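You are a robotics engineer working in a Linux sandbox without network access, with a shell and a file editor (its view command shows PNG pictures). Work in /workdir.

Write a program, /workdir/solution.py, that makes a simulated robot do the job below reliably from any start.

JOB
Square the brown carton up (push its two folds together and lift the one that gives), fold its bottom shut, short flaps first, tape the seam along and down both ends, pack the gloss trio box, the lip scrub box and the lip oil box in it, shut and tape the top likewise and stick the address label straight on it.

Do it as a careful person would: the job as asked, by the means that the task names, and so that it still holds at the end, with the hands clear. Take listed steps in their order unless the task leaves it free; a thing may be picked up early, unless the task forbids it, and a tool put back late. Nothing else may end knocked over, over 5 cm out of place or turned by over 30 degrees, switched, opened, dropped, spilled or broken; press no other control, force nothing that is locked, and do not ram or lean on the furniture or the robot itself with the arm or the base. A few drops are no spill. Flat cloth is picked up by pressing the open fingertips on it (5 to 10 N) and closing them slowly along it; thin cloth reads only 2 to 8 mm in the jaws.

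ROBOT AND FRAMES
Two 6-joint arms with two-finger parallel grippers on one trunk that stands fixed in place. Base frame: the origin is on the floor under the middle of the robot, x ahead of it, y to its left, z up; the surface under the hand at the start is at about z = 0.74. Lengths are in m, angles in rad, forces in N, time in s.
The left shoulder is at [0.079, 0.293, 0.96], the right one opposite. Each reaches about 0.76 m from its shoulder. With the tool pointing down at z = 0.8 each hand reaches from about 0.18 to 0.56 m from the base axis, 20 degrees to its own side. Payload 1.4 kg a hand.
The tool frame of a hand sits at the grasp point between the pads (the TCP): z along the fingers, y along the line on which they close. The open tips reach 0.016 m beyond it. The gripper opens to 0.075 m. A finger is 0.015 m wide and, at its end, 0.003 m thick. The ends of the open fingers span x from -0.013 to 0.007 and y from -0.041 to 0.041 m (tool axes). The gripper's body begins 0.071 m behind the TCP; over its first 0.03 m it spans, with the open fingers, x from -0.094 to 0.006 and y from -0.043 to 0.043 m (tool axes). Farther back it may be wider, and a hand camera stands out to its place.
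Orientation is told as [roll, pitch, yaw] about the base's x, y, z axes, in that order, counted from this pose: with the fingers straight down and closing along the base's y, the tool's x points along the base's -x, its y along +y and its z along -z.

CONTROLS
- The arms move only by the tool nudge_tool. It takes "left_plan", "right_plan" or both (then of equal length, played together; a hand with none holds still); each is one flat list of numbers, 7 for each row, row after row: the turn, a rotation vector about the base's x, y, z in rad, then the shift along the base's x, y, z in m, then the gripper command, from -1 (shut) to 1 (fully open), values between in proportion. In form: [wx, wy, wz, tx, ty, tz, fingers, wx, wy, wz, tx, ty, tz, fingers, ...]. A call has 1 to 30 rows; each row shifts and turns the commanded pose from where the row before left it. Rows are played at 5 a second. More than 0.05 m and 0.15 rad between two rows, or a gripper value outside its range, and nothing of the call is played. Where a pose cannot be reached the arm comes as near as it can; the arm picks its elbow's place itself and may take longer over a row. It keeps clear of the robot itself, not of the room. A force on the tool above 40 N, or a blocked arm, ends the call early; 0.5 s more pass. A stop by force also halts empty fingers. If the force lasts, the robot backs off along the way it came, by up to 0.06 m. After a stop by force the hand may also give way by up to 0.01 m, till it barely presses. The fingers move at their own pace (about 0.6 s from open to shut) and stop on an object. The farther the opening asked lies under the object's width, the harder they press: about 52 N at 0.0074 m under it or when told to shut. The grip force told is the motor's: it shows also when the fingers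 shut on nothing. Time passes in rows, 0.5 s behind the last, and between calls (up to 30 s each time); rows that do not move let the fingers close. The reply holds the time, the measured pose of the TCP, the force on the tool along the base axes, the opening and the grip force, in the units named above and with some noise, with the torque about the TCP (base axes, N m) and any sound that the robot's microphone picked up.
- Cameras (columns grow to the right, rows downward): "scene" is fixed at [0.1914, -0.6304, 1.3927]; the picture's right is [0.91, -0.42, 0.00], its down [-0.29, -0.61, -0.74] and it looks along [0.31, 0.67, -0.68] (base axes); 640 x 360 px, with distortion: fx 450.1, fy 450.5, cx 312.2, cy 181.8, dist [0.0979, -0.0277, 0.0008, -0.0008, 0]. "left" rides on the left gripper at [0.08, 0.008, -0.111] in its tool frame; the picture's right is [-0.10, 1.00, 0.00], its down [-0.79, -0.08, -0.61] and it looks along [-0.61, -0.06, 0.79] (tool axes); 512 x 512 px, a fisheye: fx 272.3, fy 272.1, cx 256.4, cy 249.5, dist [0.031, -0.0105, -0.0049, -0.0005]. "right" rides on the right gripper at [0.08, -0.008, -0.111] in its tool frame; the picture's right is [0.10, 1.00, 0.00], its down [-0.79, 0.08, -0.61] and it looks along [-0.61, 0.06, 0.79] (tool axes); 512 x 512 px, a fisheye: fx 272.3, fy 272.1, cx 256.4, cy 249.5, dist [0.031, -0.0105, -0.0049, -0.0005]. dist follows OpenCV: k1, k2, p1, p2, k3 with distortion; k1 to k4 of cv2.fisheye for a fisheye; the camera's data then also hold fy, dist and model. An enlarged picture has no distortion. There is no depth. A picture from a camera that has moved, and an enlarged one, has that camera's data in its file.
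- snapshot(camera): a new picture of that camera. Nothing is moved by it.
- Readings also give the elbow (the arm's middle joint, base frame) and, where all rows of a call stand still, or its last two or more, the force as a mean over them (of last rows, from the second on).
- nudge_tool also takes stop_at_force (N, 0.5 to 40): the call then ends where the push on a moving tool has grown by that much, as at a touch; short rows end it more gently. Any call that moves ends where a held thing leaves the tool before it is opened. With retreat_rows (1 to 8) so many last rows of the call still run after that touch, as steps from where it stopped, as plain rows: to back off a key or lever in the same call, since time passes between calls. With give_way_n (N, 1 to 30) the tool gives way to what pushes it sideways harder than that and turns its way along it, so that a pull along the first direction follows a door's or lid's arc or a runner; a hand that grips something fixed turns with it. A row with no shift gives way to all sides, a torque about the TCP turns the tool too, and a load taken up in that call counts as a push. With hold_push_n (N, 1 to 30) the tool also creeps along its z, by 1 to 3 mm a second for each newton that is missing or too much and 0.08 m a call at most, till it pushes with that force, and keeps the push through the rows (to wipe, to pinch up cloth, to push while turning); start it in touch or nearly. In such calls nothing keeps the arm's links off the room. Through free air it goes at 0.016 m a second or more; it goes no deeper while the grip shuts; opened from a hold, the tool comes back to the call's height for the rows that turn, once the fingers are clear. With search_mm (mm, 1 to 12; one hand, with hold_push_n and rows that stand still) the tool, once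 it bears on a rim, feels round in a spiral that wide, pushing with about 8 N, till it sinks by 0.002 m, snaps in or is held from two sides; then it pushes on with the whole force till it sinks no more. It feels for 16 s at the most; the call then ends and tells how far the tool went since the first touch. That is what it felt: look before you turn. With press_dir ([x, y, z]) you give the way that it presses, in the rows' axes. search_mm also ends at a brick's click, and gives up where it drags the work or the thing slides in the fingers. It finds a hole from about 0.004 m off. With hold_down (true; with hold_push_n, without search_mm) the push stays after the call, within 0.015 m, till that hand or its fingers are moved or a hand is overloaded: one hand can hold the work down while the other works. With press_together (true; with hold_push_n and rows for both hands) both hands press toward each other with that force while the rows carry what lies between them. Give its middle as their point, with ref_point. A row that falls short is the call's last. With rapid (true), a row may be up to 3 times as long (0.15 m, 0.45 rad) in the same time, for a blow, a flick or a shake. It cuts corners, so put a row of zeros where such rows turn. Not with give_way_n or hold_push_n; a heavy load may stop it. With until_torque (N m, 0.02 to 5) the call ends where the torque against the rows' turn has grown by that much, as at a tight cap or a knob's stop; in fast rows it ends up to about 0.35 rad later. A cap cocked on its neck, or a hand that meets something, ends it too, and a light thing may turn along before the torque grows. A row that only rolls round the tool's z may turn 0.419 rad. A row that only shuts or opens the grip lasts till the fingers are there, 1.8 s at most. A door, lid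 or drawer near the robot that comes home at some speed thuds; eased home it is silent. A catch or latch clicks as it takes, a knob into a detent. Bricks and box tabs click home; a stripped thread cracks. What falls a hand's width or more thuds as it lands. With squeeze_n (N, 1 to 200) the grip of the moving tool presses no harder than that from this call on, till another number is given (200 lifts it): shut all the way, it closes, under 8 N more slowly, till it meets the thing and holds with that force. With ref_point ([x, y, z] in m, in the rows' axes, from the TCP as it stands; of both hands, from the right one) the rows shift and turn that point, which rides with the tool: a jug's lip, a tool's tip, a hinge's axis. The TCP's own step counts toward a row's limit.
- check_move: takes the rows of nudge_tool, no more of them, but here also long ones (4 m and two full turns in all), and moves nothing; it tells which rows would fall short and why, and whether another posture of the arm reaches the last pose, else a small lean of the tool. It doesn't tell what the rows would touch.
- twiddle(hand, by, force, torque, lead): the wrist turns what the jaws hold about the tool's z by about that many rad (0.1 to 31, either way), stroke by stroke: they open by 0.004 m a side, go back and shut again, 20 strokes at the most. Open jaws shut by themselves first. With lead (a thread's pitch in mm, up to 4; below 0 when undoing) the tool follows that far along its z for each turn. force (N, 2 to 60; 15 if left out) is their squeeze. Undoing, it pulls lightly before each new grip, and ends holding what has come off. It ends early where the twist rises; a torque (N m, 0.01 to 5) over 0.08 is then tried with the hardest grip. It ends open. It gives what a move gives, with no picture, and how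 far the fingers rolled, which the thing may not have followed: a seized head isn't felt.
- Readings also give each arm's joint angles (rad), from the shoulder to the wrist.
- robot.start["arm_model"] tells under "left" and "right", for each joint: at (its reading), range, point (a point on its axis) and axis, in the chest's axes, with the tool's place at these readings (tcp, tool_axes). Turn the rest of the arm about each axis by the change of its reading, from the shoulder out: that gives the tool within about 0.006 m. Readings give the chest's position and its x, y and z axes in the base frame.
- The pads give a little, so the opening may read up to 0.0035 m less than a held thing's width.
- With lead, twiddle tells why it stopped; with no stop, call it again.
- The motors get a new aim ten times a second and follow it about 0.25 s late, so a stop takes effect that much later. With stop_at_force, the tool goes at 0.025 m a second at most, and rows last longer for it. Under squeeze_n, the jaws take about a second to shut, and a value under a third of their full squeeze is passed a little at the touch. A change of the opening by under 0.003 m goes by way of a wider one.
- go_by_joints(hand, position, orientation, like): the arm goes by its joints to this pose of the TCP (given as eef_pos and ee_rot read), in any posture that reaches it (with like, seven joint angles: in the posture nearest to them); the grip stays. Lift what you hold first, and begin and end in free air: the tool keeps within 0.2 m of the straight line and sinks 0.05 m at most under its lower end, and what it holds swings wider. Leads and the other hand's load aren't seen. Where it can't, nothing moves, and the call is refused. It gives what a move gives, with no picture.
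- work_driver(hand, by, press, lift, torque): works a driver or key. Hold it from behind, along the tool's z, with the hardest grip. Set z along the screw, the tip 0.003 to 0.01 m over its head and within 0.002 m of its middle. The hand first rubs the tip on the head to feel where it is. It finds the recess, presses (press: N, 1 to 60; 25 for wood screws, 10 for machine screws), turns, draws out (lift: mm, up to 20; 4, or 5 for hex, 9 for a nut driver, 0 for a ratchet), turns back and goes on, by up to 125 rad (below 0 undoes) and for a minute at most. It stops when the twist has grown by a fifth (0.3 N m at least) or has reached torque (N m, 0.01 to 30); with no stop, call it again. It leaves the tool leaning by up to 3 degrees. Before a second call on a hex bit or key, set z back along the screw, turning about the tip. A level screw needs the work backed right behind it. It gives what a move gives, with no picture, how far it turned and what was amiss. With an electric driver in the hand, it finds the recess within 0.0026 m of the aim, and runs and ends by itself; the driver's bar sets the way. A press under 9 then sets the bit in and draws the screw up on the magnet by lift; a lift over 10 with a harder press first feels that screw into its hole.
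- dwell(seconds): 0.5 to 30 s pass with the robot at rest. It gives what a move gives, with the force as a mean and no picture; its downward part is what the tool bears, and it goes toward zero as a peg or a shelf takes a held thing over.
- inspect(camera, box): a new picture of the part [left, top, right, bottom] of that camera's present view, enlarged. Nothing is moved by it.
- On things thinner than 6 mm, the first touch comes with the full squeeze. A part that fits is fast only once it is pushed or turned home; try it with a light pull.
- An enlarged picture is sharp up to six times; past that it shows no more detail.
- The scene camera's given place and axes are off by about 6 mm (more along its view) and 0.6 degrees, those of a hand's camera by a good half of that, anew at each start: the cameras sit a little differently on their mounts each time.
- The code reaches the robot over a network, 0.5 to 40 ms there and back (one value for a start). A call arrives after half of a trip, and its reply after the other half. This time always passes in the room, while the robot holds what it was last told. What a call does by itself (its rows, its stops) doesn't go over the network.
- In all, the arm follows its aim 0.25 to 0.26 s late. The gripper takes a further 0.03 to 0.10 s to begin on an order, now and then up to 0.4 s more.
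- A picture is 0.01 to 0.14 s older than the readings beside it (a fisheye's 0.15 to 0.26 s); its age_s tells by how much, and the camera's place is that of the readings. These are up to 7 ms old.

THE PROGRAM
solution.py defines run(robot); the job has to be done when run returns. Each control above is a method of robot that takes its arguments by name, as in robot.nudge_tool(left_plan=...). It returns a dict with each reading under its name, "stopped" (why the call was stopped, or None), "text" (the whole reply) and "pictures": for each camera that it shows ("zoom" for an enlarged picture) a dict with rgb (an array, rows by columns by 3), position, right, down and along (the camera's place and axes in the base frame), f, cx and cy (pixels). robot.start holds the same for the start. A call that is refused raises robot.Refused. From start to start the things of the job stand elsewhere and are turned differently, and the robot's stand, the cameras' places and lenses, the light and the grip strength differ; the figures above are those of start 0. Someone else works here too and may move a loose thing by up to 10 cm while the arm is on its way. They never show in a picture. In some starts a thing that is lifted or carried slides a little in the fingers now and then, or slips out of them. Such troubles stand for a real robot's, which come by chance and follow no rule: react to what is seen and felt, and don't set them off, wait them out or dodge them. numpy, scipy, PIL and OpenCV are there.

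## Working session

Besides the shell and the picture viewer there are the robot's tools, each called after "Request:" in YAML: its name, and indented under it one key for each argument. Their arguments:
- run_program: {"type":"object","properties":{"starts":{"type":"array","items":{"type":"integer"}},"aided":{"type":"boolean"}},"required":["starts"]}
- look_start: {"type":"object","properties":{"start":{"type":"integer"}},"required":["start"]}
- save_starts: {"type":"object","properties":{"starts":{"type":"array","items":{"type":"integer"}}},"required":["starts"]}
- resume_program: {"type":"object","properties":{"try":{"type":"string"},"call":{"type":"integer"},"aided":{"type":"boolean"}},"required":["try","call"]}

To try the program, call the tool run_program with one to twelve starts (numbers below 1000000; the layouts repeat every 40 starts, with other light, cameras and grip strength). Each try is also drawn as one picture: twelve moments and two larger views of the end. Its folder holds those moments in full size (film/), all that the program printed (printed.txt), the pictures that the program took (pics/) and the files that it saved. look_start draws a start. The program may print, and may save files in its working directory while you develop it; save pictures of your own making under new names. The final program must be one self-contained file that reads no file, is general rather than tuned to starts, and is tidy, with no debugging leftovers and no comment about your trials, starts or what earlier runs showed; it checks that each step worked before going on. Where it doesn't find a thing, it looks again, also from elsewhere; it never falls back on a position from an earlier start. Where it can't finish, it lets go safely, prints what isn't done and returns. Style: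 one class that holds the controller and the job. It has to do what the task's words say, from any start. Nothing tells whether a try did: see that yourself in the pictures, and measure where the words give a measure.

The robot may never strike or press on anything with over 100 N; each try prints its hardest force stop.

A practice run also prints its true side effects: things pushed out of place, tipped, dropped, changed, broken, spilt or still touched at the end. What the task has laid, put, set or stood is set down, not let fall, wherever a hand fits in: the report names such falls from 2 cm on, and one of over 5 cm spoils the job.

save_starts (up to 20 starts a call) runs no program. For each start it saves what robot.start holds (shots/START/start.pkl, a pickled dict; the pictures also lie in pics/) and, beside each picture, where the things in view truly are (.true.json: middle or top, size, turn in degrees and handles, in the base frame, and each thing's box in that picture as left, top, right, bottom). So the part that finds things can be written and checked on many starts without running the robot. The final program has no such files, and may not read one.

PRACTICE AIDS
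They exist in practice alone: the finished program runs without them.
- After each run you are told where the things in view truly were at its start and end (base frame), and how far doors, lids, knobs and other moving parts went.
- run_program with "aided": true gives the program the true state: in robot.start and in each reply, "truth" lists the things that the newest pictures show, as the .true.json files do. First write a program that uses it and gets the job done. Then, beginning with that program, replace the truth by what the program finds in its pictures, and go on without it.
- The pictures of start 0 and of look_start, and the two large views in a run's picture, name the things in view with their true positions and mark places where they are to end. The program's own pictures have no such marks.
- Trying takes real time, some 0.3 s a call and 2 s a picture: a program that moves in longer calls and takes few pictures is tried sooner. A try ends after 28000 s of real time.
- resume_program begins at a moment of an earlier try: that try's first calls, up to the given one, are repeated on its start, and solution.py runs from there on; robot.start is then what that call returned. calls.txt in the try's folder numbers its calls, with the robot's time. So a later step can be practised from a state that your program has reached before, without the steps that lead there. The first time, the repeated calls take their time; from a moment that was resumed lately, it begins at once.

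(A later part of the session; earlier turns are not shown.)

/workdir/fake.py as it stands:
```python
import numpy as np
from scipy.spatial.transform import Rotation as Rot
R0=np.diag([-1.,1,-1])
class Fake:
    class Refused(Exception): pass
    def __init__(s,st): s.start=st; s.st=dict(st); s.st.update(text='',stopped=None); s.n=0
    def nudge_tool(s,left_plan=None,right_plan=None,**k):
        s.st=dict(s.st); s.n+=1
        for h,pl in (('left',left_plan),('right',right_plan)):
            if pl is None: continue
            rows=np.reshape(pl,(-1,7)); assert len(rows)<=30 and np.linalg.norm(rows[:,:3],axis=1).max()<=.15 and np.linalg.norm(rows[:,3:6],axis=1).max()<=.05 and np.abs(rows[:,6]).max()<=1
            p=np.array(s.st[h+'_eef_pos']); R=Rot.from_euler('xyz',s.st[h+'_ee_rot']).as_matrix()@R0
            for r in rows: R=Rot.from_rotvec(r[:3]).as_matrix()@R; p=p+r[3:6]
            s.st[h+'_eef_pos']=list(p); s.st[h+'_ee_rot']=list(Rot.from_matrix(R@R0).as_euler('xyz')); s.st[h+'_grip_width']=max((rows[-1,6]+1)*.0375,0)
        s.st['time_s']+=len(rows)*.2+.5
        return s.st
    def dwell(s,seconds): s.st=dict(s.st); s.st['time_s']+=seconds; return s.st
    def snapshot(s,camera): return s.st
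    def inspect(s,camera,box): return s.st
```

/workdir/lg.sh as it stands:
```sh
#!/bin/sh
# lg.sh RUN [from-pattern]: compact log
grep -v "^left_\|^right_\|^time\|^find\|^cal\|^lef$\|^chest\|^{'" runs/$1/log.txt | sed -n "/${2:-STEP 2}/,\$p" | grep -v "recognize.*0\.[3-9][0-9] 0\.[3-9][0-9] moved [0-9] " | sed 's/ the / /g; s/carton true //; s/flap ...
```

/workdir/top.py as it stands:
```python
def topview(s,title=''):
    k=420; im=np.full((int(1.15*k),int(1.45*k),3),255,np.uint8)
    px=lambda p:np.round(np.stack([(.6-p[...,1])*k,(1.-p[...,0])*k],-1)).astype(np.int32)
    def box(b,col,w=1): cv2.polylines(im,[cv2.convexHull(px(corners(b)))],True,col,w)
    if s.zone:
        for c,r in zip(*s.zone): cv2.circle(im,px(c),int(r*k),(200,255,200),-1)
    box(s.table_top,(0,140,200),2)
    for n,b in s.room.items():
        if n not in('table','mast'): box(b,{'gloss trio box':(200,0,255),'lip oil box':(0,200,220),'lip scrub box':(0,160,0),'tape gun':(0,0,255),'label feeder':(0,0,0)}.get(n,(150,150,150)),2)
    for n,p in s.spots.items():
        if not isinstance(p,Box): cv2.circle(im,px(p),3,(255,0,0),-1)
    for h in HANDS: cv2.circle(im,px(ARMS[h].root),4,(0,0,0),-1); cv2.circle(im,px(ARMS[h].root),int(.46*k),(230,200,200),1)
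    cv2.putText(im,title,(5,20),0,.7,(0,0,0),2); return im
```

```bash
cd /workdir; cat src/z_dev.py; cat ed.py
```

```text
# ================================================================ development shim (not in the final program)
import builtins, pickle, sys, os, glob, time, traceback
np.set_printoptions(precision=4, suppress=True, linewidth=200)
LOG = None
def log(*a):
    builtins.print(*a, file=LOG, flush=True)
def I(x): return ','.join(str(int(round(v))) if np.isfinite(v) else 'nan' for v in np.ravel(x))
def plain(x):
    if isinstance(x, tuple) and hasattr(x, '_fields'): return {'__nt': type(x).__name__, 'v': [plain(v) for v in x]}
    if isinstance(x, dict): return {k: plain(v) for k, v in x.items()}
    if isinstance(x, (list, tuple)): return type(x)(plain(v) for v in x)
    return x
def unplain(x):
    if isinstance(x, dict) and '__nt' in x: return globals()[x['__nt']](*[unplain(v) for v in x['v']])
    if isinstance(x, dict): return {k: unplain(v) for k, v in x.items()}
    if isinstance(x, (list, tuple)): return type(x)(unplain(v) for v in x)
    return x
def caller(n=1):
    f = sys._getframe(2); names = []
    while f and len(names) < n:
        if f.f_code.co_name not in ('play', 'move', 'go', 'snap', 'view_of', 'attempt', '<lambda>', '<listcomp>', 'look', 'glance', 'jaws', 'choose', 'choose_pair'): names.append(f'{f.f_code.co_name}:{f.f_lineno}')
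        f = f.f_back
    return '<'.join(names)
def flat_true(T):
    a = []; b = []
    for k, p in (('', (0, 0)), (' left wall', (-.03, 0)), (' back wall', (.16, 0)), (' right wall', (.19, 0)), (' back top flap', (.16, .0905)), (' back bottom flap', (.16, -.0905)), (' front top flap', (0, .0905)), (' front bottom flap', (0, -.0905)), (' left top flap', (-.03, .087)), (' left bottom flap', (-.03, -.087)), (' right top flap', (.19, .087)), (' right bottom flap', (.19, -.087))):
        if 'brown carton' + k in T: a.append(complex(*p)); b.append(complex(*T['brown carton' + k]['centre'][:2]))
    if len(a) < 3: return None
    a = np.array(a); b = np.array(b); r = ((b - b.mean()) * np.conj(a - a.mean())).sum(); r /= abs(r); c = b.mean() - r * (a.mean() - .08)
    return Box(vec(c.real, c.imag, TABLE + .007), yawed(np.angle(r) / DEG), THINGS['flat carton'].half)
SIDES = ('right', 'left', 'front', 'back')
def tube_true(T, old):
    """the true carton in its own frame (z toward the top); angles that are not listed stay as in old"""
    flaps = old.flaps.copy() if old else np.zeros((2, 4)); skew = old.skew if old else 0
    for e, end in enumerate(('top', 'bottom')):
        for i, side in enumerate(SIDES):
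            if f'brown carton {side} {end} flap' in T: flaps[e, i] = T[f'brown carton {side} {end} flap']['now']
    for side, k in (('left', 1), ('right', 1), ('back', -1)):
        if f'brown carton {side} wall' in T: skew = k * (T[f'brown carton {side} wall']['now'] - 90)
    P = panels(Carton(0 * EZ, np.eye(3), skew, flaps)); a = []; b = []
    for i, side in enumerate(SIDES):
        kind = 'short' if i < 2 else 'long'
        for mine, name in ((f'carton wall {i}', f'brown carton {side} wall' if side != 'front' else 'brown carton'), (f'carton upper {kind} flap {i}', f'brown carton {side} top flap'), (f'carton lower {kind} flap {i}', f'brown carton {side} bottom flap')):
            if name in T: a.append(P[mine].c); b.append(T[name]['centre'])
    if len(a) < 4: return None
    a = np.array(a); b = np.array(b); R = Rotation.align_vectors(b - b.mean(0), a - a.mean(0))[0].as_matrix()
    return Carton(b.mean(0) - R @ a.mean(0), R, skew, flaps)
def like(t, mine):
    """the true carton, with its axes named as in mine"""
    c, R, skew, flaps = t
    if R[:, 2] @ mine.R[:, 2] < 0: R, skew, flaps = R * vec(1, -1, -1), -skew, flaps[::-1, [0, 1, 3, 2]]
    if R[:, 0] @ mine.R[:, 0] < 0: R, flaps = R * vec(-1, -1, 1), flaps[:, [1, 0, 3, 2]]
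    return Carton(c, R, skew, flaps)
class Spy:
    def __init__(s, robot): s.r, s.n, s.truth, s.start, s.Refused = robot, 0, {}, robot.start, robot.Refused; s.take(robot.start)
    def take(s, reply):
        s.fresh = {t['name']: t for t in reply.get('truth') or []}; s.truth.update(s.fresh)
        return reply
    def __getattr__(s, name):
        def call(**k):
            s.n += 1
            return s.take(getattr(s.r, name)(**k))
        return call
class Dev(Packer):
    USE_TRUTH = True
    def __init__(s, robot):
        super().__init__(Spy(robot)); s.pics = 0; s.frame = (0 * EZ, np.eye(3)); s.true_tube = None; s.first = 0; s.last_step = 99; s.seen = {}; s.sups = []
    def view_of(s, h):
        v = super().view_of(h); s.pics += 1; name = f'{s.pics:03d}_{h[0]}'; s.seen.update(s.robot.fresh)
        cv2.imwrite(name + '.png', s.reading['pictures'][h]['rgb'][:, :, ::-1])
        pickle.dump(plain(dict(view=v._replace(image=None), blind=np.packbits(np.isnan(v.image[..., 0])), truth=s.robot.truth, fresh=s.robot.fresh, state=s.state(), where=caller(3))), open(name + '.pkl', 'wb'))
        return v
    def state(s): return {k: v for k, v in s.__dict__.items() if k not in ('robot', 'reading', 'rng', 'seen', 'first', 'last_step')}
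    def mine(s, x): return x._replace(c=s.frame[0] + s.frame[1] @ x.c, R=s.frame[1] @ x.R)
    def true_box(s, name, T):
        if name == 'flat carton': b = flat_true(T); return b and s.mine(b)
        t = T.get(name.replace('tape', 'red tape'))
        if name == 'label feeder':
            t = T.get('address label')
            return t and s.mine(Box(vec(*t['centre']) - yawed(t['yaw']) @ LABEL.c, yawed(t['yaw']), THINGS[name].half))
        return t and s.mine(Box(vec(*t['centre']), yawed(t['yaw']), THINGS[name].half))
    def miss(s, name, T):
        t, b = s.true_box(name, T), s.room[name]
        if not t: return '?'
        return f"{I((b.c - t.c)[:2] * 1e3)} {wrap(yaw_of(b.R[:, 0]) - yaw_of(t.R[:, 0]), 90 if 'scrub' in name else 180 if 'box' in name else 360):.1f}"
    def calibrate(s, views, anew):
        miss = super().calibrate(views, anew); t = flat_true(s.robot.truth); b = s.room['flat carton']
        if t: R = b.R @ t.R.T; s.frame = (b.c - R @ t.c, R); log('cal', len(views), I(miss), 'frame', I((b.c - t.c) * 1e3), round(yaw_of(R[:, 0]), 1))
        return miss
    def seek(s, name, views, guess, within, turns=None):
        r = super().seek(name, views, guess, within, turns); s.score = r[1]; return r
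    def fit(s, *a, **k):
        r = super().fit(*a, **k); s.support = np.nanmean(r.support); return r
    def find(s, name, views):
        try: super().find(name, views)
        except Trouble:
            t = s.true_box(name, s.robot.truth); log('NOT FOUND', name)
            if not (t and s.USE_TRUTH): raise
            s.room[name] = t
        log('find', name, round(s.score, 2), s.miss(name, s.robot.truth), 'at', I(s.room[name].c[:2] * 1e3), I(yaw_of(s.room[name].R[:, 0])))
    def recognize(s, name, views):
        r = super().recognize(name, views); T = s.seen; s.seen = {}
        log(f'  #{s.pics} recognize', name, f'{s.score:.2f} {s.support:.2f} moved', r and round(r * 1e3), 'err', s.miss(name, T), 'at', I(s.room[name].c[:2] * 1e3), I(yaw_of(s.room[name].R[:, 0])), caller())
        return r
    def look(s, h, *a, **k):
        if sys._getframe(2).f_code.co_name != 'x' and h == 'left': s.seen = {}
        return super().look(h, *a, **k)
    def fit_carton(s, *a):
        r = super().fit_carton(*a); s.sups.append(r[0]); return r
    def is_packed(s, name):
        r = super().is_packed(name); t = tube_true(s.robot.fresh, s.true_tube); T = s.robot.truth
        if t: t = like(t, s.carton._replace(R=s.frame[1].T @ s.carton.R))
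        log(f'  #{s.pics} packed', r, *[f"{n.split()[1]} {I((vec(*T[n]['centre']) - t.c) @ t.R * 1e3)} {wrap(T[n]['yaw'] - yaw_of(t.R[:, 0]), 90):.0f}" for n in BOXES if t and n in s.robot.fresh])
        return r
    def show(s, c): return f"{I(c.c * 1e3)} u{I(c.R[:, 0] * 100)} skew {c.skew:.0f} flaps {I(c.flaps[0])}/{I(c.flaps[1])}"
    def see_carton(s, *a, **k):
        guess = s.carton; s.seen = {}; s.sups = []; r = super().see_carton(*a, **k); s.support = max(s.sups[-len(a[0]) - 1:] if a and len(s.sups) < 20 else s.sups); t = tube_true(s.seen, s.true_tube); c = s.carton
        if t:
            s.true_tube = t; t = like(s.mine(t), c); rot = turn_of(c.R @ t.R.T) / DEG
            log(f'  #{s.pics} carton true', s.show(t), f'| guess off {I((guess.c - t.c) * 1e3)} {I(turn_of(guess.R @ t.R.T) / DEG)} | fit {s.support:.2f}/{len(s.sups)} err', I((c.c - t.c) * 1e3), I(rot), f'{c.skew - t.skew:.0f}', I(c.flaps[0] - t.flaps[0]), caller())
            if s.USE_TRUTH and (length(c.c - t.c) > .012 or length(rot) > 5 or abs(c.skew - t.skew) > 6 or np.abs(c.flaps[0] - t.flaps[0]).max() > 15):
                s.set_carton(t._replace(R=turn(-rot * DEG * vec(-1, -1, 0)) @ t.R if length(rot[:2]) < 5 else t.R)); log('     (truth used)')
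        else: log(f'  #{s.pics} carton fit', s.show(c), f'{s.support:.2f}', caller())
        return r
    def play(s, targets):
        try: super().play(targets)
        except Trouble:
            log('STOP', caller(2), s.reading['text'][:600]); log({h: [I(t[h].q / DEG) for t in targets[::4]] for h in targets[0]}, {h: I(s.joints(h) / DEG) for h in HANDS}); raise
        ang = ' '.join(''.join(w[0] for w in k.split()[2:]) + f"={t['now']:.0f}" for k, t in s.robot.fresh.items() if 'now' in t and abs(t['now']) > 3)
        builtins.print(s.robot.n, f"t{s.reading['time_s']:.0f}", caller(2), *[f"{h[0]}:{I(s.pose(h).p * 1e3)} lag{I(s.lag(h) * 1e3)} F{I(s.reading[h + '_force'])} w{s.width(h) * 1e3:.0f} q{I(s.joints(h) / DEG)}" for h in targets[0]], ang, *re.findall('heard: .*', s.reading['text']), file=MOVES, flush=True)
    def roll_on(s, hold, along, over, pitch, *a):
        r = super().roll_on(hold, along, over, pitch, *a); at = s.gun_way(0, 0, 0).at
        builtins.print('     roller aim', I((along * 1e3, over * 1e3, pitch)), 'at', I(vec(*r) * 1e3), 'side', I(s.lag('right', at) @ s.carton.R[:, 1] * 1e3), file=MOVES, flush=True)
        return r
    def steps(s): return super().steps()[s.first:s.last_step + 1]
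    def mark(s, i, name):
        pickle.dump(plain(dict(state=s.state(), truth=s.robot.truth, n=s.robot.n)), open(f'step{i}.pkl', 'wb'))
        for f in (LOG, MOVES): builtins.print(f"STEP {i} {name} call {s.robot.n} t{s.reading['time_s']:.0f} real {time.time() - T0:.0f}", file=f, flush=True)
    def attempt(s, name, step):
        i = [x[0] for x in Packer.steps(s)].index(name); s.mark(i, name)
        def logged():
            try: step()
            except Trouble as t: log('TROUBLE', t, [f'{x.name}:{x.lineno}' for x in traceback.extract_tb(t.__traceback__)[1:]]); raise
        r = super().attempt(name, logged)
        if r and i == s.last_step: s.mark(i + 1, 'next')
        return r
def run(robot):
    global LOG, MOVES, T0
    LOG = open('log.txt', 'w'); MOVES = open('moves.txt', 'w'); T0 = time.time()
    s = Dev(robot); s.last_step = LAST
    if RESUME:
        d = unplain(pickle.load(open(f'/workdir/runs/{RESUME[0]}/step{RESUME[1]}.pkl', 'rb'))); s.__dict__.update(d['state']); s.first = RESUME[1]; s.robot.n = d.get('n', 316); s.robot.truth = {**d['truth'], **s.robot.truth}
    try: s.work()
    except Exception: log(traceback.format_exc()); raise
    finally: log(f"END call {s.robot.n} t{s.reading['time_s']:.0f} real {time.time() - T0:.0f}")
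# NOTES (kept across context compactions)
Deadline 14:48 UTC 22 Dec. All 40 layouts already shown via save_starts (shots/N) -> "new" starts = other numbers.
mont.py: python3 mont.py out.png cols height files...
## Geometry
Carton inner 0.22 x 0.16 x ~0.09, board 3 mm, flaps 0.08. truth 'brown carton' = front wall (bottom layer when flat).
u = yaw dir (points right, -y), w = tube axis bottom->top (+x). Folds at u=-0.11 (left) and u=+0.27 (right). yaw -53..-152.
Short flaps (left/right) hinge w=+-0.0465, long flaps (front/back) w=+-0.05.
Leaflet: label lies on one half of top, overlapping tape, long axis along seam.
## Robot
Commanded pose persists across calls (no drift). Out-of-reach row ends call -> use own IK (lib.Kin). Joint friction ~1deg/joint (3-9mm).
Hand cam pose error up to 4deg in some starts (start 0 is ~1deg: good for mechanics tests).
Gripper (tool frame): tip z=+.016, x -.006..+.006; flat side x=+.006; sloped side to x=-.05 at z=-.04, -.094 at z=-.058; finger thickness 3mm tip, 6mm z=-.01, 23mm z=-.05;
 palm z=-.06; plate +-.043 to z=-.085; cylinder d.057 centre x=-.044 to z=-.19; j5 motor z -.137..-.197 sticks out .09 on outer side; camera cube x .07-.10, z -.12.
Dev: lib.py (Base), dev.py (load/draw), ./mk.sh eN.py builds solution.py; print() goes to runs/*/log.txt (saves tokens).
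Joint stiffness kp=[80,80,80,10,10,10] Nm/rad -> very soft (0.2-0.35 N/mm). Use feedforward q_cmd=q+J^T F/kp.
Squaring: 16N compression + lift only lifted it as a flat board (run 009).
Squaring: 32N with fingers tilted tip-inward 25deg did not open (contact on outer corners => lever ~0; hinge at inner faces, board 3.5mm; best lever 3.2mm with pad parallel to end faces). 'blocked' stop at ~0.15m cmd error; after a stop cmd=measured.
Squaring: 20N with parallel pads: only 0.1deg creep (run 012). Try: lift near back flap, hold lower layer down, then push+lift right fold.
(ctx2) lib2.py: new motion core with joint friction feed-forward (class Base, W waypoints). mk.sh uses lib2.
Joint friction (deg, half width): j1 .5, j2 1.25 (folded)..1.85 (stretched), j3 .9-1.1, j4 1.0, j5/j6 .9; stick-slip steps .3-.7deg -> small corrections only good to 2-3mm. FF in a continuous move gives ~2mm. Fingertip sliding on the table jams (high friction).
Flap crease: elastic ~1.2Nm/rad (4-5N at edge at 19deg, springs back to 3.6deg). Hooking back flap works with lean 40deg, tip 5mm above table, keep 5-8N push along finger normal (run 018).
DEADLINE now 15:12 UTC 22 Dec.
SQUARING WORKS (run 019, e7.py): closed fingers, closing dir along u; left leaning out 25deg (undercut), right leaning in 8deg (overhang); 15N, lift right fold 60mm, then 25N -> opens to 25deg (limited by fold height).
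Walls spring back ~62deg (92->30, 117->52): must over-fold to ~152. Opens at 15-20N. Base.save()/states.pkl restores my controller state on resume_program; s.mem for own data.
def sub(f, a, b, n=1):
    f='/workdir/src/'+{'a':'a_base','v':'ba_vision','t':'bb_things','m':'c_move','s':'d_see','j':'e_job','z':'z_dev'}[f]+'.py'
    s=open(f).read(); assert s.count(a)>=1, (f,a); assert n==0 or s.count(a)==1, ('many',f,a); open(f,'w').write(s.replace(a,b))
def cut(f, a, b, new):
    """replace from the start of a up to (not including) b"""
    f='/workdir/src/'+{'a':'a_base','v':'ba_vision','t':'bb_things','m':'c_move','s':'d_see','j':'e_job','z':'z_dev'}[f]+'.py'
    s=open(f).read(); assert s.count(a)==1,(a,s.count(a)); i=s.index(a); k=s.index(b,i+1); open(f,'w').write(s[:i]+new+s[k:])
```

```bash
cd /workdir; cp -r src src_ctx8a; ./lg.sh 052_start45 "STEP 2" 220; ls runs/052_start45 runs/052_start45/film
```

```text
S2 142 t270
  #37 recognize flat carton 0.68 0.26 moved 2 err -1,1 0.1 at 431,-213 -98 locate:1118
  #39 recognize flat carton 0.76 0.35 moved 19 err -1,-1 -0.4 at 408,-151 -91 locate:1118
  #41 396,-16,824 u-32,-95,0 skew 1 0,1,0,-1/0,0,1,0 | guess off 14,-44,0 0,0,18 | fit 0.55/28 err 3,2,0 0,0,0 -1 1,0,-1,1 square:1403
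S3 183 t364
  #43 380,-11,871 u-18,-98,0 skew -0 2,0,0,1/0,1,0,0 | guess off 10,1,-1 0,0,0 | fit 0.58/3 err 3,-1,-1 0,0,0 0 -1,-1,-3,1 roll:1454
S4 195 t416
  #45 386,-16,871 u0,-100,0 skew 5 2,0,0,2/0,1,0,0 | guess off 4,6,-1 0,0,0 | fit 0.60/1 err 4,-1,-1 0,0,0 -0 -1,-2,-2,0 place_carton:1501
  #49 388,-125,871 u12,-99,0 skew 4 52,1,-2,1/0,1,1,-1 | guess off 3,108,-1 0,0,-6 | fit 0.56/26 err 7,-2,-1 0,0,0 -1 46,67,-4,1 fold_short_flaps:1593
     (truth used)
TROUBLE short do not stay down ['fold_short_flaps:1595']
  #51 388,-125,871 u12,-99,0 skew 4 52,1,-2,1/0,1,1,-1 | guess off 0,0,0 0,0,0 | fit 0.56/6 err 5,-3,-1 0,0,0 -0 1,-1,-3,1 work:1865
  #53 388,-8,871 u-1,-100,0 skew 4 52,1,-2,1/0,1,1,-1 | guess off 2,-2,-1 0,0,0 | fit 0.58/1 err 4,0,-1 0,0,0 -1 0,-1,-4,2 place_carton:1501
  #55 397,-10,871 u1,-100,0 skew 1 84,85,-1,0/0,1,2,0 | guess off -4,3,-1 0,0,-1 | fit 0.61/1 err 2,0,-1 0,0,0 1 0,0,-3,1 fold_short_flaps:1593
S5 318 t736
  #57 416,-100,871 u85,-53,0 skew 2 84,85,-1,0/0,1,1,0 | guess off 4,0,-1 0,0,0 | fit 0.56/1 err 3,-1,-1 0,0,0 -1 0,1,-4,1 place_carton:1501
  #59 363,-121,871 u98,-20,0 skew 2 86,89,1,50/0,1,-1,1 | guess off 56,20,-1 0,0,-21 | fit 0.43/25 err 16,-2,-1 0,0,0 5 -2,-3,52,-5 fold_long_flaps:1601
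     (truth used)
TROUBLE long spring back too far ['fold_long_flaps:1603']
  #61 363,-121,871 u98,-20,0 skew 2 86,89,1,50/0,1,-1,1 | guess off 0,0,0 0,0,0 | fit 0.60/6 err 4,-1,-1 0,0,0 -1 -1,2,-2,1 work:1865
  #63 369,-124,871 u98,-21,0 skew 2 89,89,51,52/0,1,1,1 | guess off -2,2,-1 0,0,1 | fit 0.61/1 err 5,-2,-1 0,0,0 -1 -2,1,0,0 fold_long_flaps:1601
S6 397 t928
  #66 recognize tape gun 0.45 0.51 moved 20 err 5,1 0.5 at 433,-466 44 locate:1118
  #70 368,-128,870 u98,-21,0 skew 2 90,90,90,90/0,1,-1,2 | guess off 6,2,0 0,0,0 | fit 0.47/1 err 6,1,0 0,0,0 -0 -3,0,-1,0 tape:1725
S7 486 t1114
  #72 381,-6,854 u1,4,-100 skew 2 90,90,90,90/1,1,-1,1 | guess off 9,-4,3 -2,0,1 | fit 0.49/3 err 3,-4,1 -2,0,0 -2 -3,1,-1,2 roll:1454
  #74 386,-9,793 u99,-17,0 skew -2 1,1,-1,1/90,90,90,90 | guess off 4,-1,2 0,0,0 | fit 0.55/3 err 4,0,2 0,0,0 -0 0,-1,0,-1 roll:1454
S8 510 t1183
  #76 403,-9,793 u1,-100,0 skew -2 1,1,-1,-2/90,90,90,90 | guess off -13,9,2 0,0,0 | fit 0.56/1 err 0,0,2 0,0,0 -0 -1,-1,-3,3 place_carton:1501
  #79 packed True trio 7,-19,-33 1 scrub -269,-64,-33 -7 oil -368,-56,-37 12
  #81 399,-11,793 u0,-100,0 skew -2 -1,1,-1,-1/90,90,90,90 | guess off 4,2,2 0,0,0 | fit 0.56/1 err 2,1,2 0,0,0 -0 -2,-1,-1,0 pack:1766
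S9 552 t1277
  #82 recognize lip scrub box 0.52 0.32 moved 11 err -4,-6 -0.5 at 331,253 -8 locate:1118
  #83 recognize lip scrub box 0.53 0.33 moved 13 err 4,4 -0.3 at 339,263 -8 pick:1194
  #84 packed True trio 7,-19,-33 1 scrub 0,-24,0 2 oil -367,-55,-37 13
  #86 389,-11,794 u-2,-100,0 skew -2 -1,1,-1,0/90,90,90,90 | guess off 12,1,2 0,0,2 | fit 0.60/1 err 5,0,2 0,0,0 -0 -1,-1,-1,0 pack:1766
S10 580 t1332
  #89 packed True trio 7,-19,-33 1 scrub -1,-30,0 2 oil 4,38,-30 3
  #91 397,-12,793 u-2,-100,0 skew -2 -1,1,2,-2/90,90,90,90 | guess off -2,1,2 0,0,0 | fit 0.60/1 err 5,-1,2 0,0,0 -0 0,-2,-1,0 pack:1766
S11 608 t1388
  #93 398,-13,793 u-4,-100,0 skew -2 82,81,1,-1/90,90,90,90 | guess off 5,1,3 0,0,1 | fit 0.60/1 err 4,0,3 0,0,0 -0 1,1,-1,0 fold_short_flaps:1593
S12 648 t1486
  #95 412,-103,793 u83,-56,0 skew -2 82,81,0,-1/90,90,90,90 | guess off 8,3,3 0,0,2 | fit 0.57/1 err 3,-1,3 0,0,0 -0 1,0,-2,0 place_carton:1501
  #97 422,-111,793 u84,-54,0 skew -2 81,80,1,1/90,90,90,90 | guess off -8,6,3 0,0,-1 | fit 0.46/1 err 1,0,3 0,0,0 -1 0,1,45,39 fold_long_flaps:1601
     (truth used)
TROUBLE long spring back too far ['fold_long_flaps:1603']
  #99 423,-110,793 u85,-53,0 skew -2 81,80,1,1/90,90,90,90 | guess off -1,-1,0 0,0,-1 | fit 0.62/6 err 5,2,1 0,0,0 -0 0,2,0,-1 work:1865
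  #101 424,-109,792 u84,-54,0 skew -0 88,88,51,51/90,90,90,90 | guess off 4,1,1 0,0,1 | fit 0.60/1 err 4,0,1 0,0,0 -1 -4,-4,0,0 fold_long_flaps:1601
S13 726 t1654
  #106 423,-108,792 u84,-54,0 skew -0 90,90,90,90/90,90,90,90 | guess off 5,-1,1 0,0,0 | fit 0.46/1 err 3,3,1 0,0,0 -0 -5,-8,0,0 tape:1725
S14 792 t1789
  #109 recognize tape gun 0.60 0.63 moved 18 err 5,2 0.5 at 430,-464 3 locate:1118
S15 812 t1831
  #114 423,-107,792 u84,-54,0 skew -0 90,90,90,90/90,90,90,90 | guess off 3,2,1 0,0,0 | fit 0.51/1 err 4,-5,1 0,0,0 -0 -2,-5,-1,0 label:1817
END call 852 t1930
runs/052_start45:
001_l.pkl
001_l.png
002_l.pkl
002_l.png
003_l.pkl
003_l.png
004_l.pkl
004_l.png
005_r.pkl
005_r.png
006_r.pkl
006_r.png
007_r.pkl
007_r.png
008_r.pkl
008_r.png
009_l.pkl
009_l.png
010_l.pkl
010_l.png
011_l.pkl
011_l.png
012_l.pkl
012_l.png
013_l.pkl
013_l.png
014_l.pkl
014_l.png
015_l.pkl
015_l.png
016_l.pkl
016_l.png
017_r.pkl
017_r.png
018_r.pkl
018_r.png
019_r.pkl
019_r.png
020_r.pkl
020_r.png
021_r.pkl
021_r.png
022_r.pkl
022_r.png
023_r.pkl
023_r.png
024_r.pkl
024_r.png
025_r.pkl
025_r.png
026_l.pkl
026_l.png
027_l.pkl
027_l.png
028_l.pkl
028_l.png
029_l.pkl
029_l.png
030_l.pkl
030_l.png
031_l.pkl
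031_l.png
032_l.pkl
032_l.png
033_l.pkl
033_l.png
034_l.pkl
034_l.png
035_l.pkl
035_l.png
036_l.pkl
036_l.png
037_r.pkl
037_r.png
038_l.pkl
038_l.png
039_r.pkl
039_r.png
040_l.pkl
040_l.png
041_r.pkl
041_r.png
042_l.pkl
042_l.png
043_r.pkl
043_r.png
044_l.pkl
044_l.png
045_r.pkl
045_r.png
046_l.pkl
046_l.png
047_r.pkl
047_r.png
048_l.pkl
048_l.png
049_r.pkl
049_r.png
050_l.pkl
050_l.png
051_r.pkl
051_r.png
052_l.pkl
052_l.png
053_r.pkl
053_r.png
054_l.pkl
054_l.png
055_r.pkl
055_r.png
056_l.pkl
056_l.png
057_r.pkl
057_r.png
058_l.pkl
058_l.png
059_r.pkl
059_r.png
060_l.pkl
060_l.png
061_r.pkl
061_r.png
062_l.pkl
062_l.png
063_r.pkl
063_r.png
064_r.pkl
064_r.png
065_r.pkl
065_r.png
066_r.pkl
066_r.png
067_r.pkl
067_r.png
068_r.pkl
068_r.png
069_l.pkl
069_l.png
070_r.pkl
070_r.png
071_l.pkl
071_l.png
072_r.pkl
072_r.png
073_l.pkl
073_l.png
074_r.pkl
074_r.png
075_l.pkl
075_l.png
076_r.pkl
076_r.png
077_l.pkl
077_l.png
078_l.pkl
078_l.png
079_l.pkl
079_l.png
080_l.pkl
080_l.png
081_r.pkl
081_r.png
082_l.pkl
082_l.png
083_l.pkl
083_l.png
084_l.pkl
084_l.png
085_l.pkl
085_l.png
086_r.pkl
086_r.png
087_l.pkl
087_l.png
088_l.pkl
088_l.png
089_l.pkl
089_l.png
090_l.pkl
090_l.png
091_r.pkl
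091_r.png
092_l.pkl
092_l.png
093_r.pkl
093_r.png
094_l.pkl
094_l.png
095_r.pkl
095_r.png
096_l.pkl
096_l.png
097_r.pkl
097_r.png
098_l.pkl
098_l.png
099_r.pkl
099_r.png
100_l.pkl
100_l.png
101_r.pkl
101_r.png
102_r.pkl
102_r.png
103_r.pkl
103_r.png
104_r.pkl
104_r.png
105_l.pkl
105_l.png
106_r.pkl
106_r.png
107_r.pkl
107_r.png
108_r.pkl
108_r.png
109_r.pkl
109_r.png
110_l.pkl
110_l.png
111_l.pkl
111_l.png
112_l.pkl
112_l.png
113_l.pkl
113_l.png
114_r.pkl
114_r.png
calls.txt
film
film.png
log.txt
moves.txt
pics
printed.txt
solution.py
step0.pkl
step1.pkl
step10.pkl
step11.pkl
step12.pkl
step13.pkl
step14.pkl
step15.pkl
step2.pkl
step3.pkl
step4.pkl
step5.pkl
step6.pkl
step7.pkl
step8.pkl
step9.pkl

runs/052_start45/film:
00_0s.png
01_50s.png
02_91s.png
03_174s.png
04_287s.png
05_464s.png
06_648s.png
07_893s.png
08_1108s.png
09_1370s.png
10_1607s.png
11_1930s.png
```

```bash
cd /workdir; cat runs/052_start45/printed.txt | tail -30; ls runs/052_start45/*.png | head; ls runs/052_start45 | grep -v "_[lr]\.\(png\|pkl\)"
```

```text
Trying to fold the bottom's short flaps: the short flaps do not stay down.
Trying to fold the bottom's long flaps: the long flaps spring back too far.
Trying to fold the top's long flaps: the long flaps spring back too far.
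runs/052_start45/001_l.png
runs/052_start45/002_l.png
runs/052_start45/003_l.png
runs/052_start45/004_l.png
runs/052_start45/005_r.png
runs/052_start45/006_r.png
runs/052_start45/007_r.png
runs/052_start45/008_r.png
runs/052_start45/009_l.png
runs/052_start45/010_l.png
calls.txt
film
film.png
log.txt
moves.txt
pics
printed.txt
solution.py
step0.pkl
step1.pkl
step10.pkl
step11.pkl
step12.pkl
step13.pkl
step14.pkl
step15.pkl
step2.pkl
step3.pkl
step4.pkl
step5.pkl
step6.pkl
step7.pkl
step8.pkl
step9.pkl
```

View /workdir/runs/052_start45/film.png

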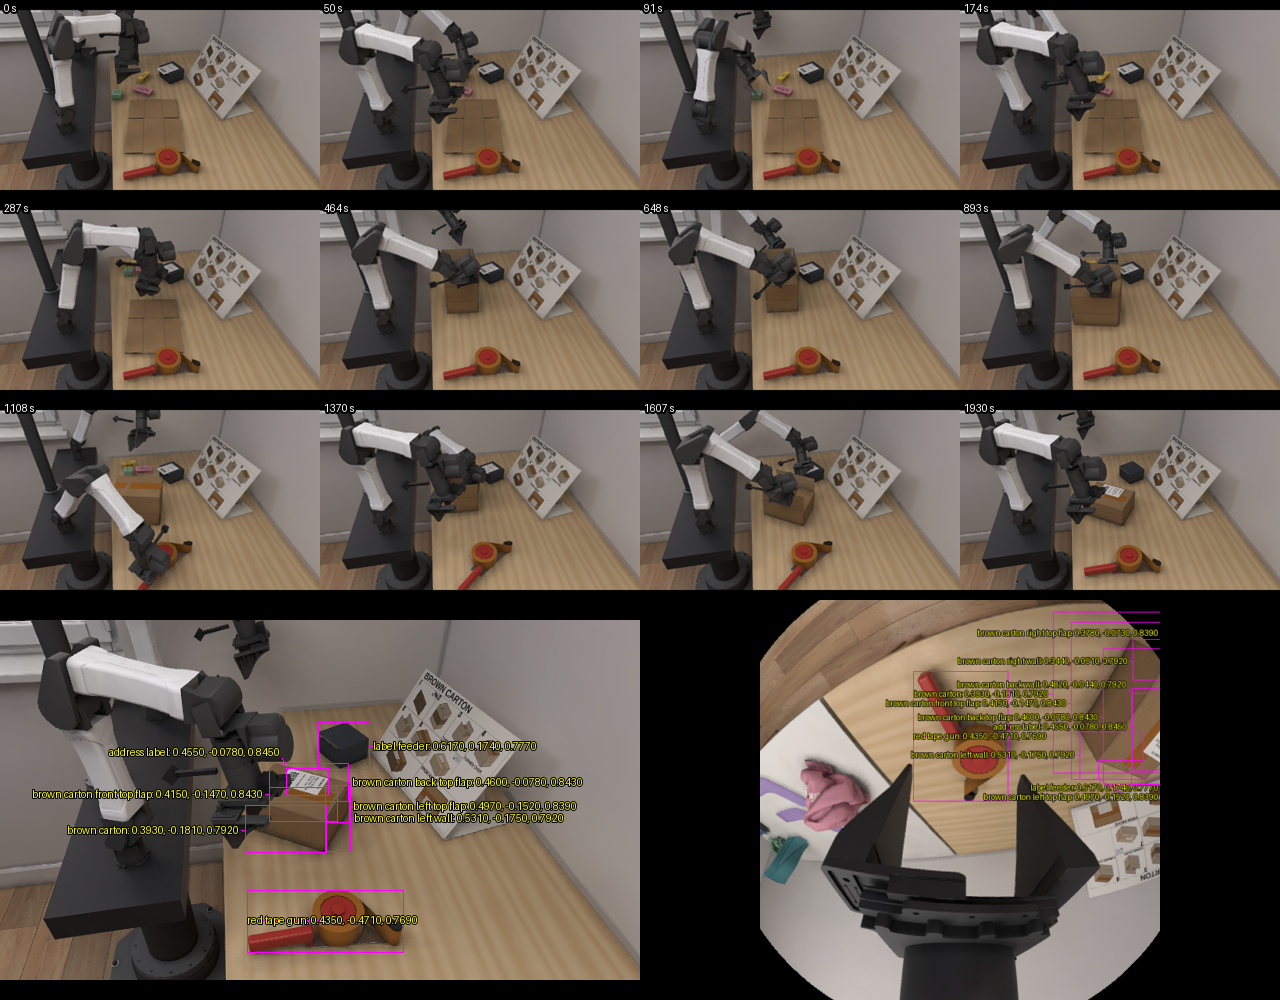

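```bash
cd /workdir; grep -n "fold_pair\|sink_short" runs/052_start45/moves.txt | cut -d: -f2- | cut -c1-190 | sed -n 1,40p
```

```text
210 t457 fold_pair:1540<fold_short_flaps:1591 r:392,-172,992 lag-2,2,-8 F5,-1,2 w0 q-1,-2,120,24,41,22 rw=85 lw=85 bw=95
212 t466 fold_pair:1541<fold_short_flaps:1591 l:382,138,905 lag6,-3,2 F-1,1,2 w0 q-9,12,118,29,118,-53 lw=85 rw=85 bw=95
213 t468 fold_pair:1546<fold_short_flaps:1591 r:390,-146,991 lag0,1,-7 F3,-1,1 w0 q3,-2,122,19,43,28 l:383,112,906 lag6,-2,2 F-4,1,0 w0 q-13,12,118,26,117,-58 lw=85 rw=85 bw=95
214 t469 fold_pair:1550<fold_short_flaps:1591 r:386,-133,988 lag5,-2,-4 F2,-5,4 w0 q6,-2,123,17,44,30 l:384,107,907 lag5,3,1 F-4,6,0 w0 q-14,12,118,26,117,-58 rbf=10 lw=85 rw=85 bw=95
215 t471 fold_pair:1550<fold_short_flaps:1591 r:387,-118,982 lag4,-1,-1 F1,-4,7 w0 q8,-1,124,14,45,33 l:384,107,906 lag5,3,1 F-5,5,-1 w0 q-14,12,118,26,117,-58 rbf=25 lw=85 rw=85 bw=95
216 t472 fold_pair:1550<fold_short_flaps:1591 r:388,-101,972 lag2,1,1 F0,-4,7 w0 q12,0,126,9,49,36 l:384,107,906 lag4,3,1 F-4,4,-1 w0 q-14,12,118,26,117,-58 rbf=43 lw=85 rw=85 bw=95
217 t474 fold_pair:1550<fold_short_flaps:1591 r:388,-89,956 lag2,2,1 F1,-3,8 w0 q14,2,128,3,51,38 l:385,109,906 lag4,2,1 F-5,2,1 w0 q-14,12,118,26,116,-58 rbf=61 lw=86 rw=86 bw=94
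218 t476 fold_pair:1550<fold_short_flaps:1591 r:385,-83,936 lag5,3,8 F1,-2,6 w0 q16,4,130,0,52,39 l:385,109,906 lag3,1,1 F-5,2,0 w0 q-14,12,118,26,116,-58 rbf=82 lw=88 rw=88 bw=92
219 t477 fold_pair:1550<fold_short_flaps:1591 r:385,-83,927 lag5,4,6 F0,-1,7 w0 q16,5,131,-2,53,39 l:386,109,906 lag2,1,1 F-3,1,0 w0 q-14,12,118,26,116,-58 rbf=91 lw=88 rw=88 bw=92
221 t484 fold_pair:1555<fold_short_flaps:1591 r:392,-171,988 lag-1,0,-5 F0,1,2 w0 q-1,-1,121,23,40,22 l:388,136,906 lag1,-1,1 F6,-1,0 w0 q-9,12,118,28,118,-53 lw=87 rbf=52 rw=87 bw=93
222 t487 fold_pair:1559<fold_short_flaps:1591 r:387,-171,907 lag4,0,-3 F1,1,3 w0 q-2,7,133,3,40,22 l:385,137,983 lag3,-2,4 F0,-1,-4 w0 q-9,7,106,46,118,-53 rw=87 rbf=52 lw=87 bw=93
223 t488 fold_pair:1546<fold_short_flaps:1591 l:384,110,985 lag5,0,3 F-5,1,-1 w0 q-14,7,105,44,116,-58 r:387,-146,908 lag3,0,-4 F5,-1,-1 w0 q3,6,134,-1,43,28 rw=87 rbf=52 lw=87 bw=93
224 t490 fold_pair:1550<fold_short_flaps:1591 l:381,99,978 lag8,1,9 F-4,5,-1 w0 q-16,8,105,43,115,-60 r:386,-144,908 lag4,-2,-4 F5,-5,-1 w0 q4,6,134,-2,43,28 lbf=10 rw=86 rbf=52 lw=86 bw=94
225 t491 fold_pair:1550<fold_short_flaps:1591 l:382,96,969 lag7,-13,15 F-3,7,1 w0 q-17,9,105,43,112,-61 r:386,-144,908 lag4,-2,-4 F2,-6,0 w0 q4,6,134,-2,43,28 lbf=13 rw=86 rbf=52 lw=86 bw=94
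226 t493 fold_pair:1550<fold_short_flaps:1591 l:383,96,947 lag8,-34,28 F1,10,7 w0 q-19,11,106,42,107,-63 r:388,-146,908 lag1,1,-4 F3,-6,1 w0 q3,6,134,-2,43,28 lbf=13 rw=86 rbf=52 lw=86 bw=94
227 t495 fold_pair:1550<fold_short_flaps:1591 l:381,92,928 lag9,-47,32 F2,13,9 w0 q-21,12,108,40,104,-65 r:393,-152,908 lag-4,7,-4 F3,-7,1 w0 q3,6,134,-2,44,28 rw=85 rbf=52 lw=85 bbf=-3 bw=9
228 t496 fold_pair:1550<fold_short_flaps:1591 l:386,84,927 lag2,-46,19 F0,15,14 w0 q-22,12,108,37,104,-67 r:400,-160,905 lag-11,15,-1 F1,-8,1 w0 q2,6,134,-3,47,28 rw=85 rbf=52 lw=85 bbf=-3 b
229 t498 fold_pair:1550<fold_short_flaps:1591 l:390,80,927 lag-5,-44,9 F-1,16,17 w0 q-22,12,110,34,104,-68 r:403,-164,903 lag-14,19,1 F3,-8,0 w0 q2,6,134,-3,48,28 rw=85 rbf=52 lw=85 bw=95 bt
231 t505 fold_pair:1555<fold_short_flaps:1591 l:390,137,991 lag-2,-1,-4 F4,-1,2 w0 q-9,7,104,46,118,-53 r:386,-171,905 lag4,0,-1 F-4,2,0 w0 q-2,7,133,3,40,22 rw=85 rbf=52 lw=85 bw=95
232 t510 sink_short_flaps:1575<fold_short_flaps:1592 l:381,102,988 lag7,-6,5 F-5,2,-3 w0 q-26,10,93,57,115,59 rw=85 rbf=52 lw=85 bw=95
233 t515 sink_short_flaps:1575<fold_short_flaps:1592 r:391,-131,999 lag0,1,-7 F-1,-1,2 w0 q21,7,93,61,62,-68 rbf=52 lw=85 rw=85 bw=95
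234 t517 sink_short_flaps:1580<fold_short_flaps:1592 l:382,67,972 lag7,-4,2 F-4,3,1 w0 q-31,13,93,52,113,55 r:391,-98,979 lag0,0,-5 F1,-2,3 w0 q26,10,94,55,64,-62 lbf=5 rbf=52 lw=85 rw=85 bw
235 t519 sink_short_flaps:1580<fold_short_flaps:1592 l:380,50,956 lag9,-1,9 F-3,2,1 w0 q-33,16,93,49,113,53 r:387,-81,965 lag4,-2,-1 F1,-1,3 w0 q29,11,96,51,65,-59 rbf=52 lw=86 bw=94 rw=86
236 t521 sink_short_flaps:1580<fold_short_flaps:1592 l:380,41,941 lag9,-3,11 F0,2,3 w0 q-34,18,94,47,113,52 r:382,-75,944 lag9,3,8 F1,0,3 w0 q30,13,98,49,66,-58 lbf=3 lw=86 rbf=52 bw=94 rw=8
237 t522 sink_short_flaps:1580<fold_short_flaps:1592 l:379,41,926 lag11,-7,11 F0,2,4 w0 q-35,19,96,44,112,51 r:379,-78,923 lag11,10,14 F1,0,2 w0 q31,14,101,46,67,-57 lbf=4 lw=86 rbf=52 bw=94
238 t524 sink_short_flaps:1580<fold_short_flaps:1592 l:381,41,919 lag8,-6,2 F0,1,6 w0 q-35,19,98,41,112,51 r:381,-79,911 lag10,10,10 F0,0,2 w0 q30,14,104,42,67,-57 lbf=8 lw=86 bw=94 rbf=52 r
239 t526 sink_short_flaps:1580<fold_short_flaps:1592 l:385,43,908 lag4,-2,-3 F-1,0,8 w0 q-33,19,101,38,114,52 r:382,-87,899 lag8,12,7 F0,1,3 w0 q29,14,107,40,67,-59 lw=86 lbf=9 bw=94 rbf=52 
240 t527 sink_short_flaps:1580<fold_short_flaps:1592 l:381,57,884 lag8,-11,13 F0,0,2 w0 q-33,20,104,36,112,53 r:381,-95,889 lag9,15,8 F-1,1,2 w0 q28,14,109,38,67,-59 lw=86 bw=94 rbf=52 rw=86
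241 t528 sink_short_flaps:1580<fold_short_flaps:1592 l:379,68,875 lag10,-14,12 F3,-2,0 w0 q-31,20,106,35,112,54 r:382,-104,879 lag9,15,8 F2,2,2 w0 q27,14,111,36,67,-60 lw=86 bw=94 rbf=52 rw=
243 t543 sink_short_flaps:1584<fold_short_flaps:1592 l:390,115,998 lag-1,1,-1 F5,-3,2 w0 q-23,10,91,59,117,63 r:387,-152,992 lag4,1,4 F1,1,-3 w0 q18,7,94,64,61,-71 rbf=52 rw=86 bw=94 lw=86
280 t642 fold_pair:1540<fold_short_flaps:1591 r:383,-165,978 lag3,4,5 F4,1,1 w0 q2,-5,124,22,41,-3 rbf=52 rw=86 lw=86 bw=94
281 t648 fold_pair:1541<fold_short_flaps:1591 l:388,143,893 lag0,2,9 F1,1,3 w0 q-6,8,135,-6,137,-3 lw=86 rbf=52 rw=86 bw=94
282 t650 fold_pair:1546<fold_short_flaps:1591 r:386,-137,983 lag1,1,0 F2,-2,2 w0 q8,-5,124,16,46,4 l:382,120,892 lag6,0,11 F-1,2,1 w0 q-11,8,136,-7,133,-6 lw=86 rbf=52 rw=86 bw=94
283 t651 fold_pair:1550<fold_short_flaps:1591 r:377,-116,977 lag12,-9,7 F-3,-1,-1 w0 q11,-4,124,16,46,7 l:377,110,895 lag12,10,8 F-2,2,1 w0 q-12,8,136,-8,134,-7 lw=86 rbf=52 rw=86 bw=94
284 t653 fold_pair:1550<fold_short_flaps:1591 r:380,-107,970 lag11,-3,12 F-3,-1,0 w0 q13,-3,124,14,48,9 l:378,111,895 lag10,9,7 F-3,0,1 w0 q-12,8,135,-8,134,-7 lw=86 rbf=52 rw=86 bw=94
285 t655 fold_pair:1550<fold_short_flaps:1591 r:382,-94,962 lag9,3,12 F0,-3,3 w0 q16,-2,126,9,52,12 l:380,112,895 lag9,8,7 F-2,1,0 w0 q-12,8,135,-8,134,-7 rbf=54 lw=86 rw=86 bw=94
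286 t656 fold_pair:1550<fold_short_flaps:1591 r:385,-82,949 lag5,6,10 F0,-4,6 w0 q18,0,127,4,54,14 l:382,115,894 lag6,5,8 F-1,1,1 w0 q-11,8,135,-8,133,-7 rbf=70 lw=87 rw=87 bw=93
287 t658 fold_pair:1550<fold_short_flaps:1591 r:385,-72,939 lag4,2,6 F1,-2,5 w0 q20,2,129,-1,55,15 l:383,116,894 lag5,4,9 F-2,1,1 w0 q-11,8,135,-8,133,-7 rbf=82 lw=87 rw=87 bw=93
288 t659 fold_pair:1550<fold_short_flaps:1591 r:385,-70,928 lag4,2,6 F0,-1,5 w0 q20,3,131,-4,55,15 l:384,117,894 lag5,3,9 F-1,1,0 w0 q-11,8,135,-8,133,-7 rbf=91 lw=88 rw=88 bw=92
290 t666 fold_pair:1555<fold_short_flaps:1591 r:387,-160,980 lag-1,0,2 F0,0,2 w0 q3,-5,123,20,43,-1 l:387,145,900 lag1,0,2 F1,-1,-4 w0 q-6,6,135,-4,136,-2 lw=87 rbf=54 rw=87 bw=93
```

```bash
cd /workdir; cat nv.py; cat sh.py | head -40; cat t24.py | head -40
```

```text
"""dev helpers on the new sources"""
import sys,os,glob,pickle,json,re
SRC=''.join(open('/workdir/src/'+f).read() for f in sorted(os.listdir('/workdir/src')) if f[0] in 'abcdez' and f.endswith('.py'))
exec(compile(SRC,'ALL','exec'))
from mont import mont
from fake import Fake
START=pickle.load(open('/workdir/shots/0/start.pkl','rb'))
def load(f,cls=None):
    """-> packer in the state of that picture, the view, the saved dict"""
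    f=f[:-4] if f.endswith(('.png','.pkl')) else f
    d=unplain(pickle.load(open(f+'.pkl','rb'))); d['rgb']=cv2.imread(f+'.png')[:,:,::-1].copy(); im=np.log(d['rgb'].astype(np.float32)+8)
    im[np.unpackbits(d['blind']).reshape(512,512)>0]=np.nan; s=(cls or Dev)(Fake(START)); s.__dict__.update(d['state']); d['name']=f
    return s,d['view']._replace(image=im),d
def pic(run,n): return glob.glob(f'/workdir/runs/{run}/{n:03d}_?.png')[0]
def dots(im,cam,P,col=(0,255,0),k=1,r=.8):
    for q in project(cam,P): cv2.circle(im,tuple(np.round(((q+.5)*k-.5)*16).astype(int)),int(r*16),col,-1,cv2.LINE_AA,4)
"""helpers to draw fits"""
from nv import *
def crop(im,cam,P,size=300,pad=30,k=None):
    q=project(cam,P); c=(q.min(0)+q.max(0))/2; r=max((q.max(0)-q.min(0)).max()/2+pad,30); k=size/(2*r)
    M=np.array([[k,0,-(c[0]-r)*k],[0,k,-(c[1]-r)*k]]); out=cv2.warpAffine(im,M,(size,size),flags=cv2.INTER_CUBIC)
    def draw(P,col,cam=cam,rad=1.):
        for p in project(cam,P): cv2.circle(out,tuple(np.round((M[:,:2]@p+M[:,2])*16).astype(int)),int(rad*16),col,-1,cv2.LINE_AA,4)
    return out,draw
def seen_edges(name,box,cam):
    e,sol=THINGS[name].shape((cam.p-box.c)@box.R); e=placed(e,box.c,box.R)
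    return e.points[~hidden(cam.p,e.points,[moved(x,box.c,box.R) for x in sol])]
def carton_edges(c,cam):
    B=list(panels(c).values()); e=edges_of(B,.008); return e.points[~hidden(cam.p,e.points,B)]
def text(im,t): cv2.putText(im,t,(3,13),0,.42,(255,255,255),3); cv2.putText(im,t,(3,13),0,.42,(0,0,0),1)
import sys; A=sys.argv[1:]; sys.argv=sys.argv[:1]
exec(open('dry.py').read()); exec(open('top.py').read()); ims=[]
for n in map(int,A):
    s=Dry(Fake(pickle.load(open(f'shots/{n}/start.pkl','rb')))); s.n=n; s.w=0; s.told=set(); s.survey(); s.park=lambda n:0; s.make_room(); ims.append(topview(s,str(n)))
mont(ims,'v/m.png',3)
```

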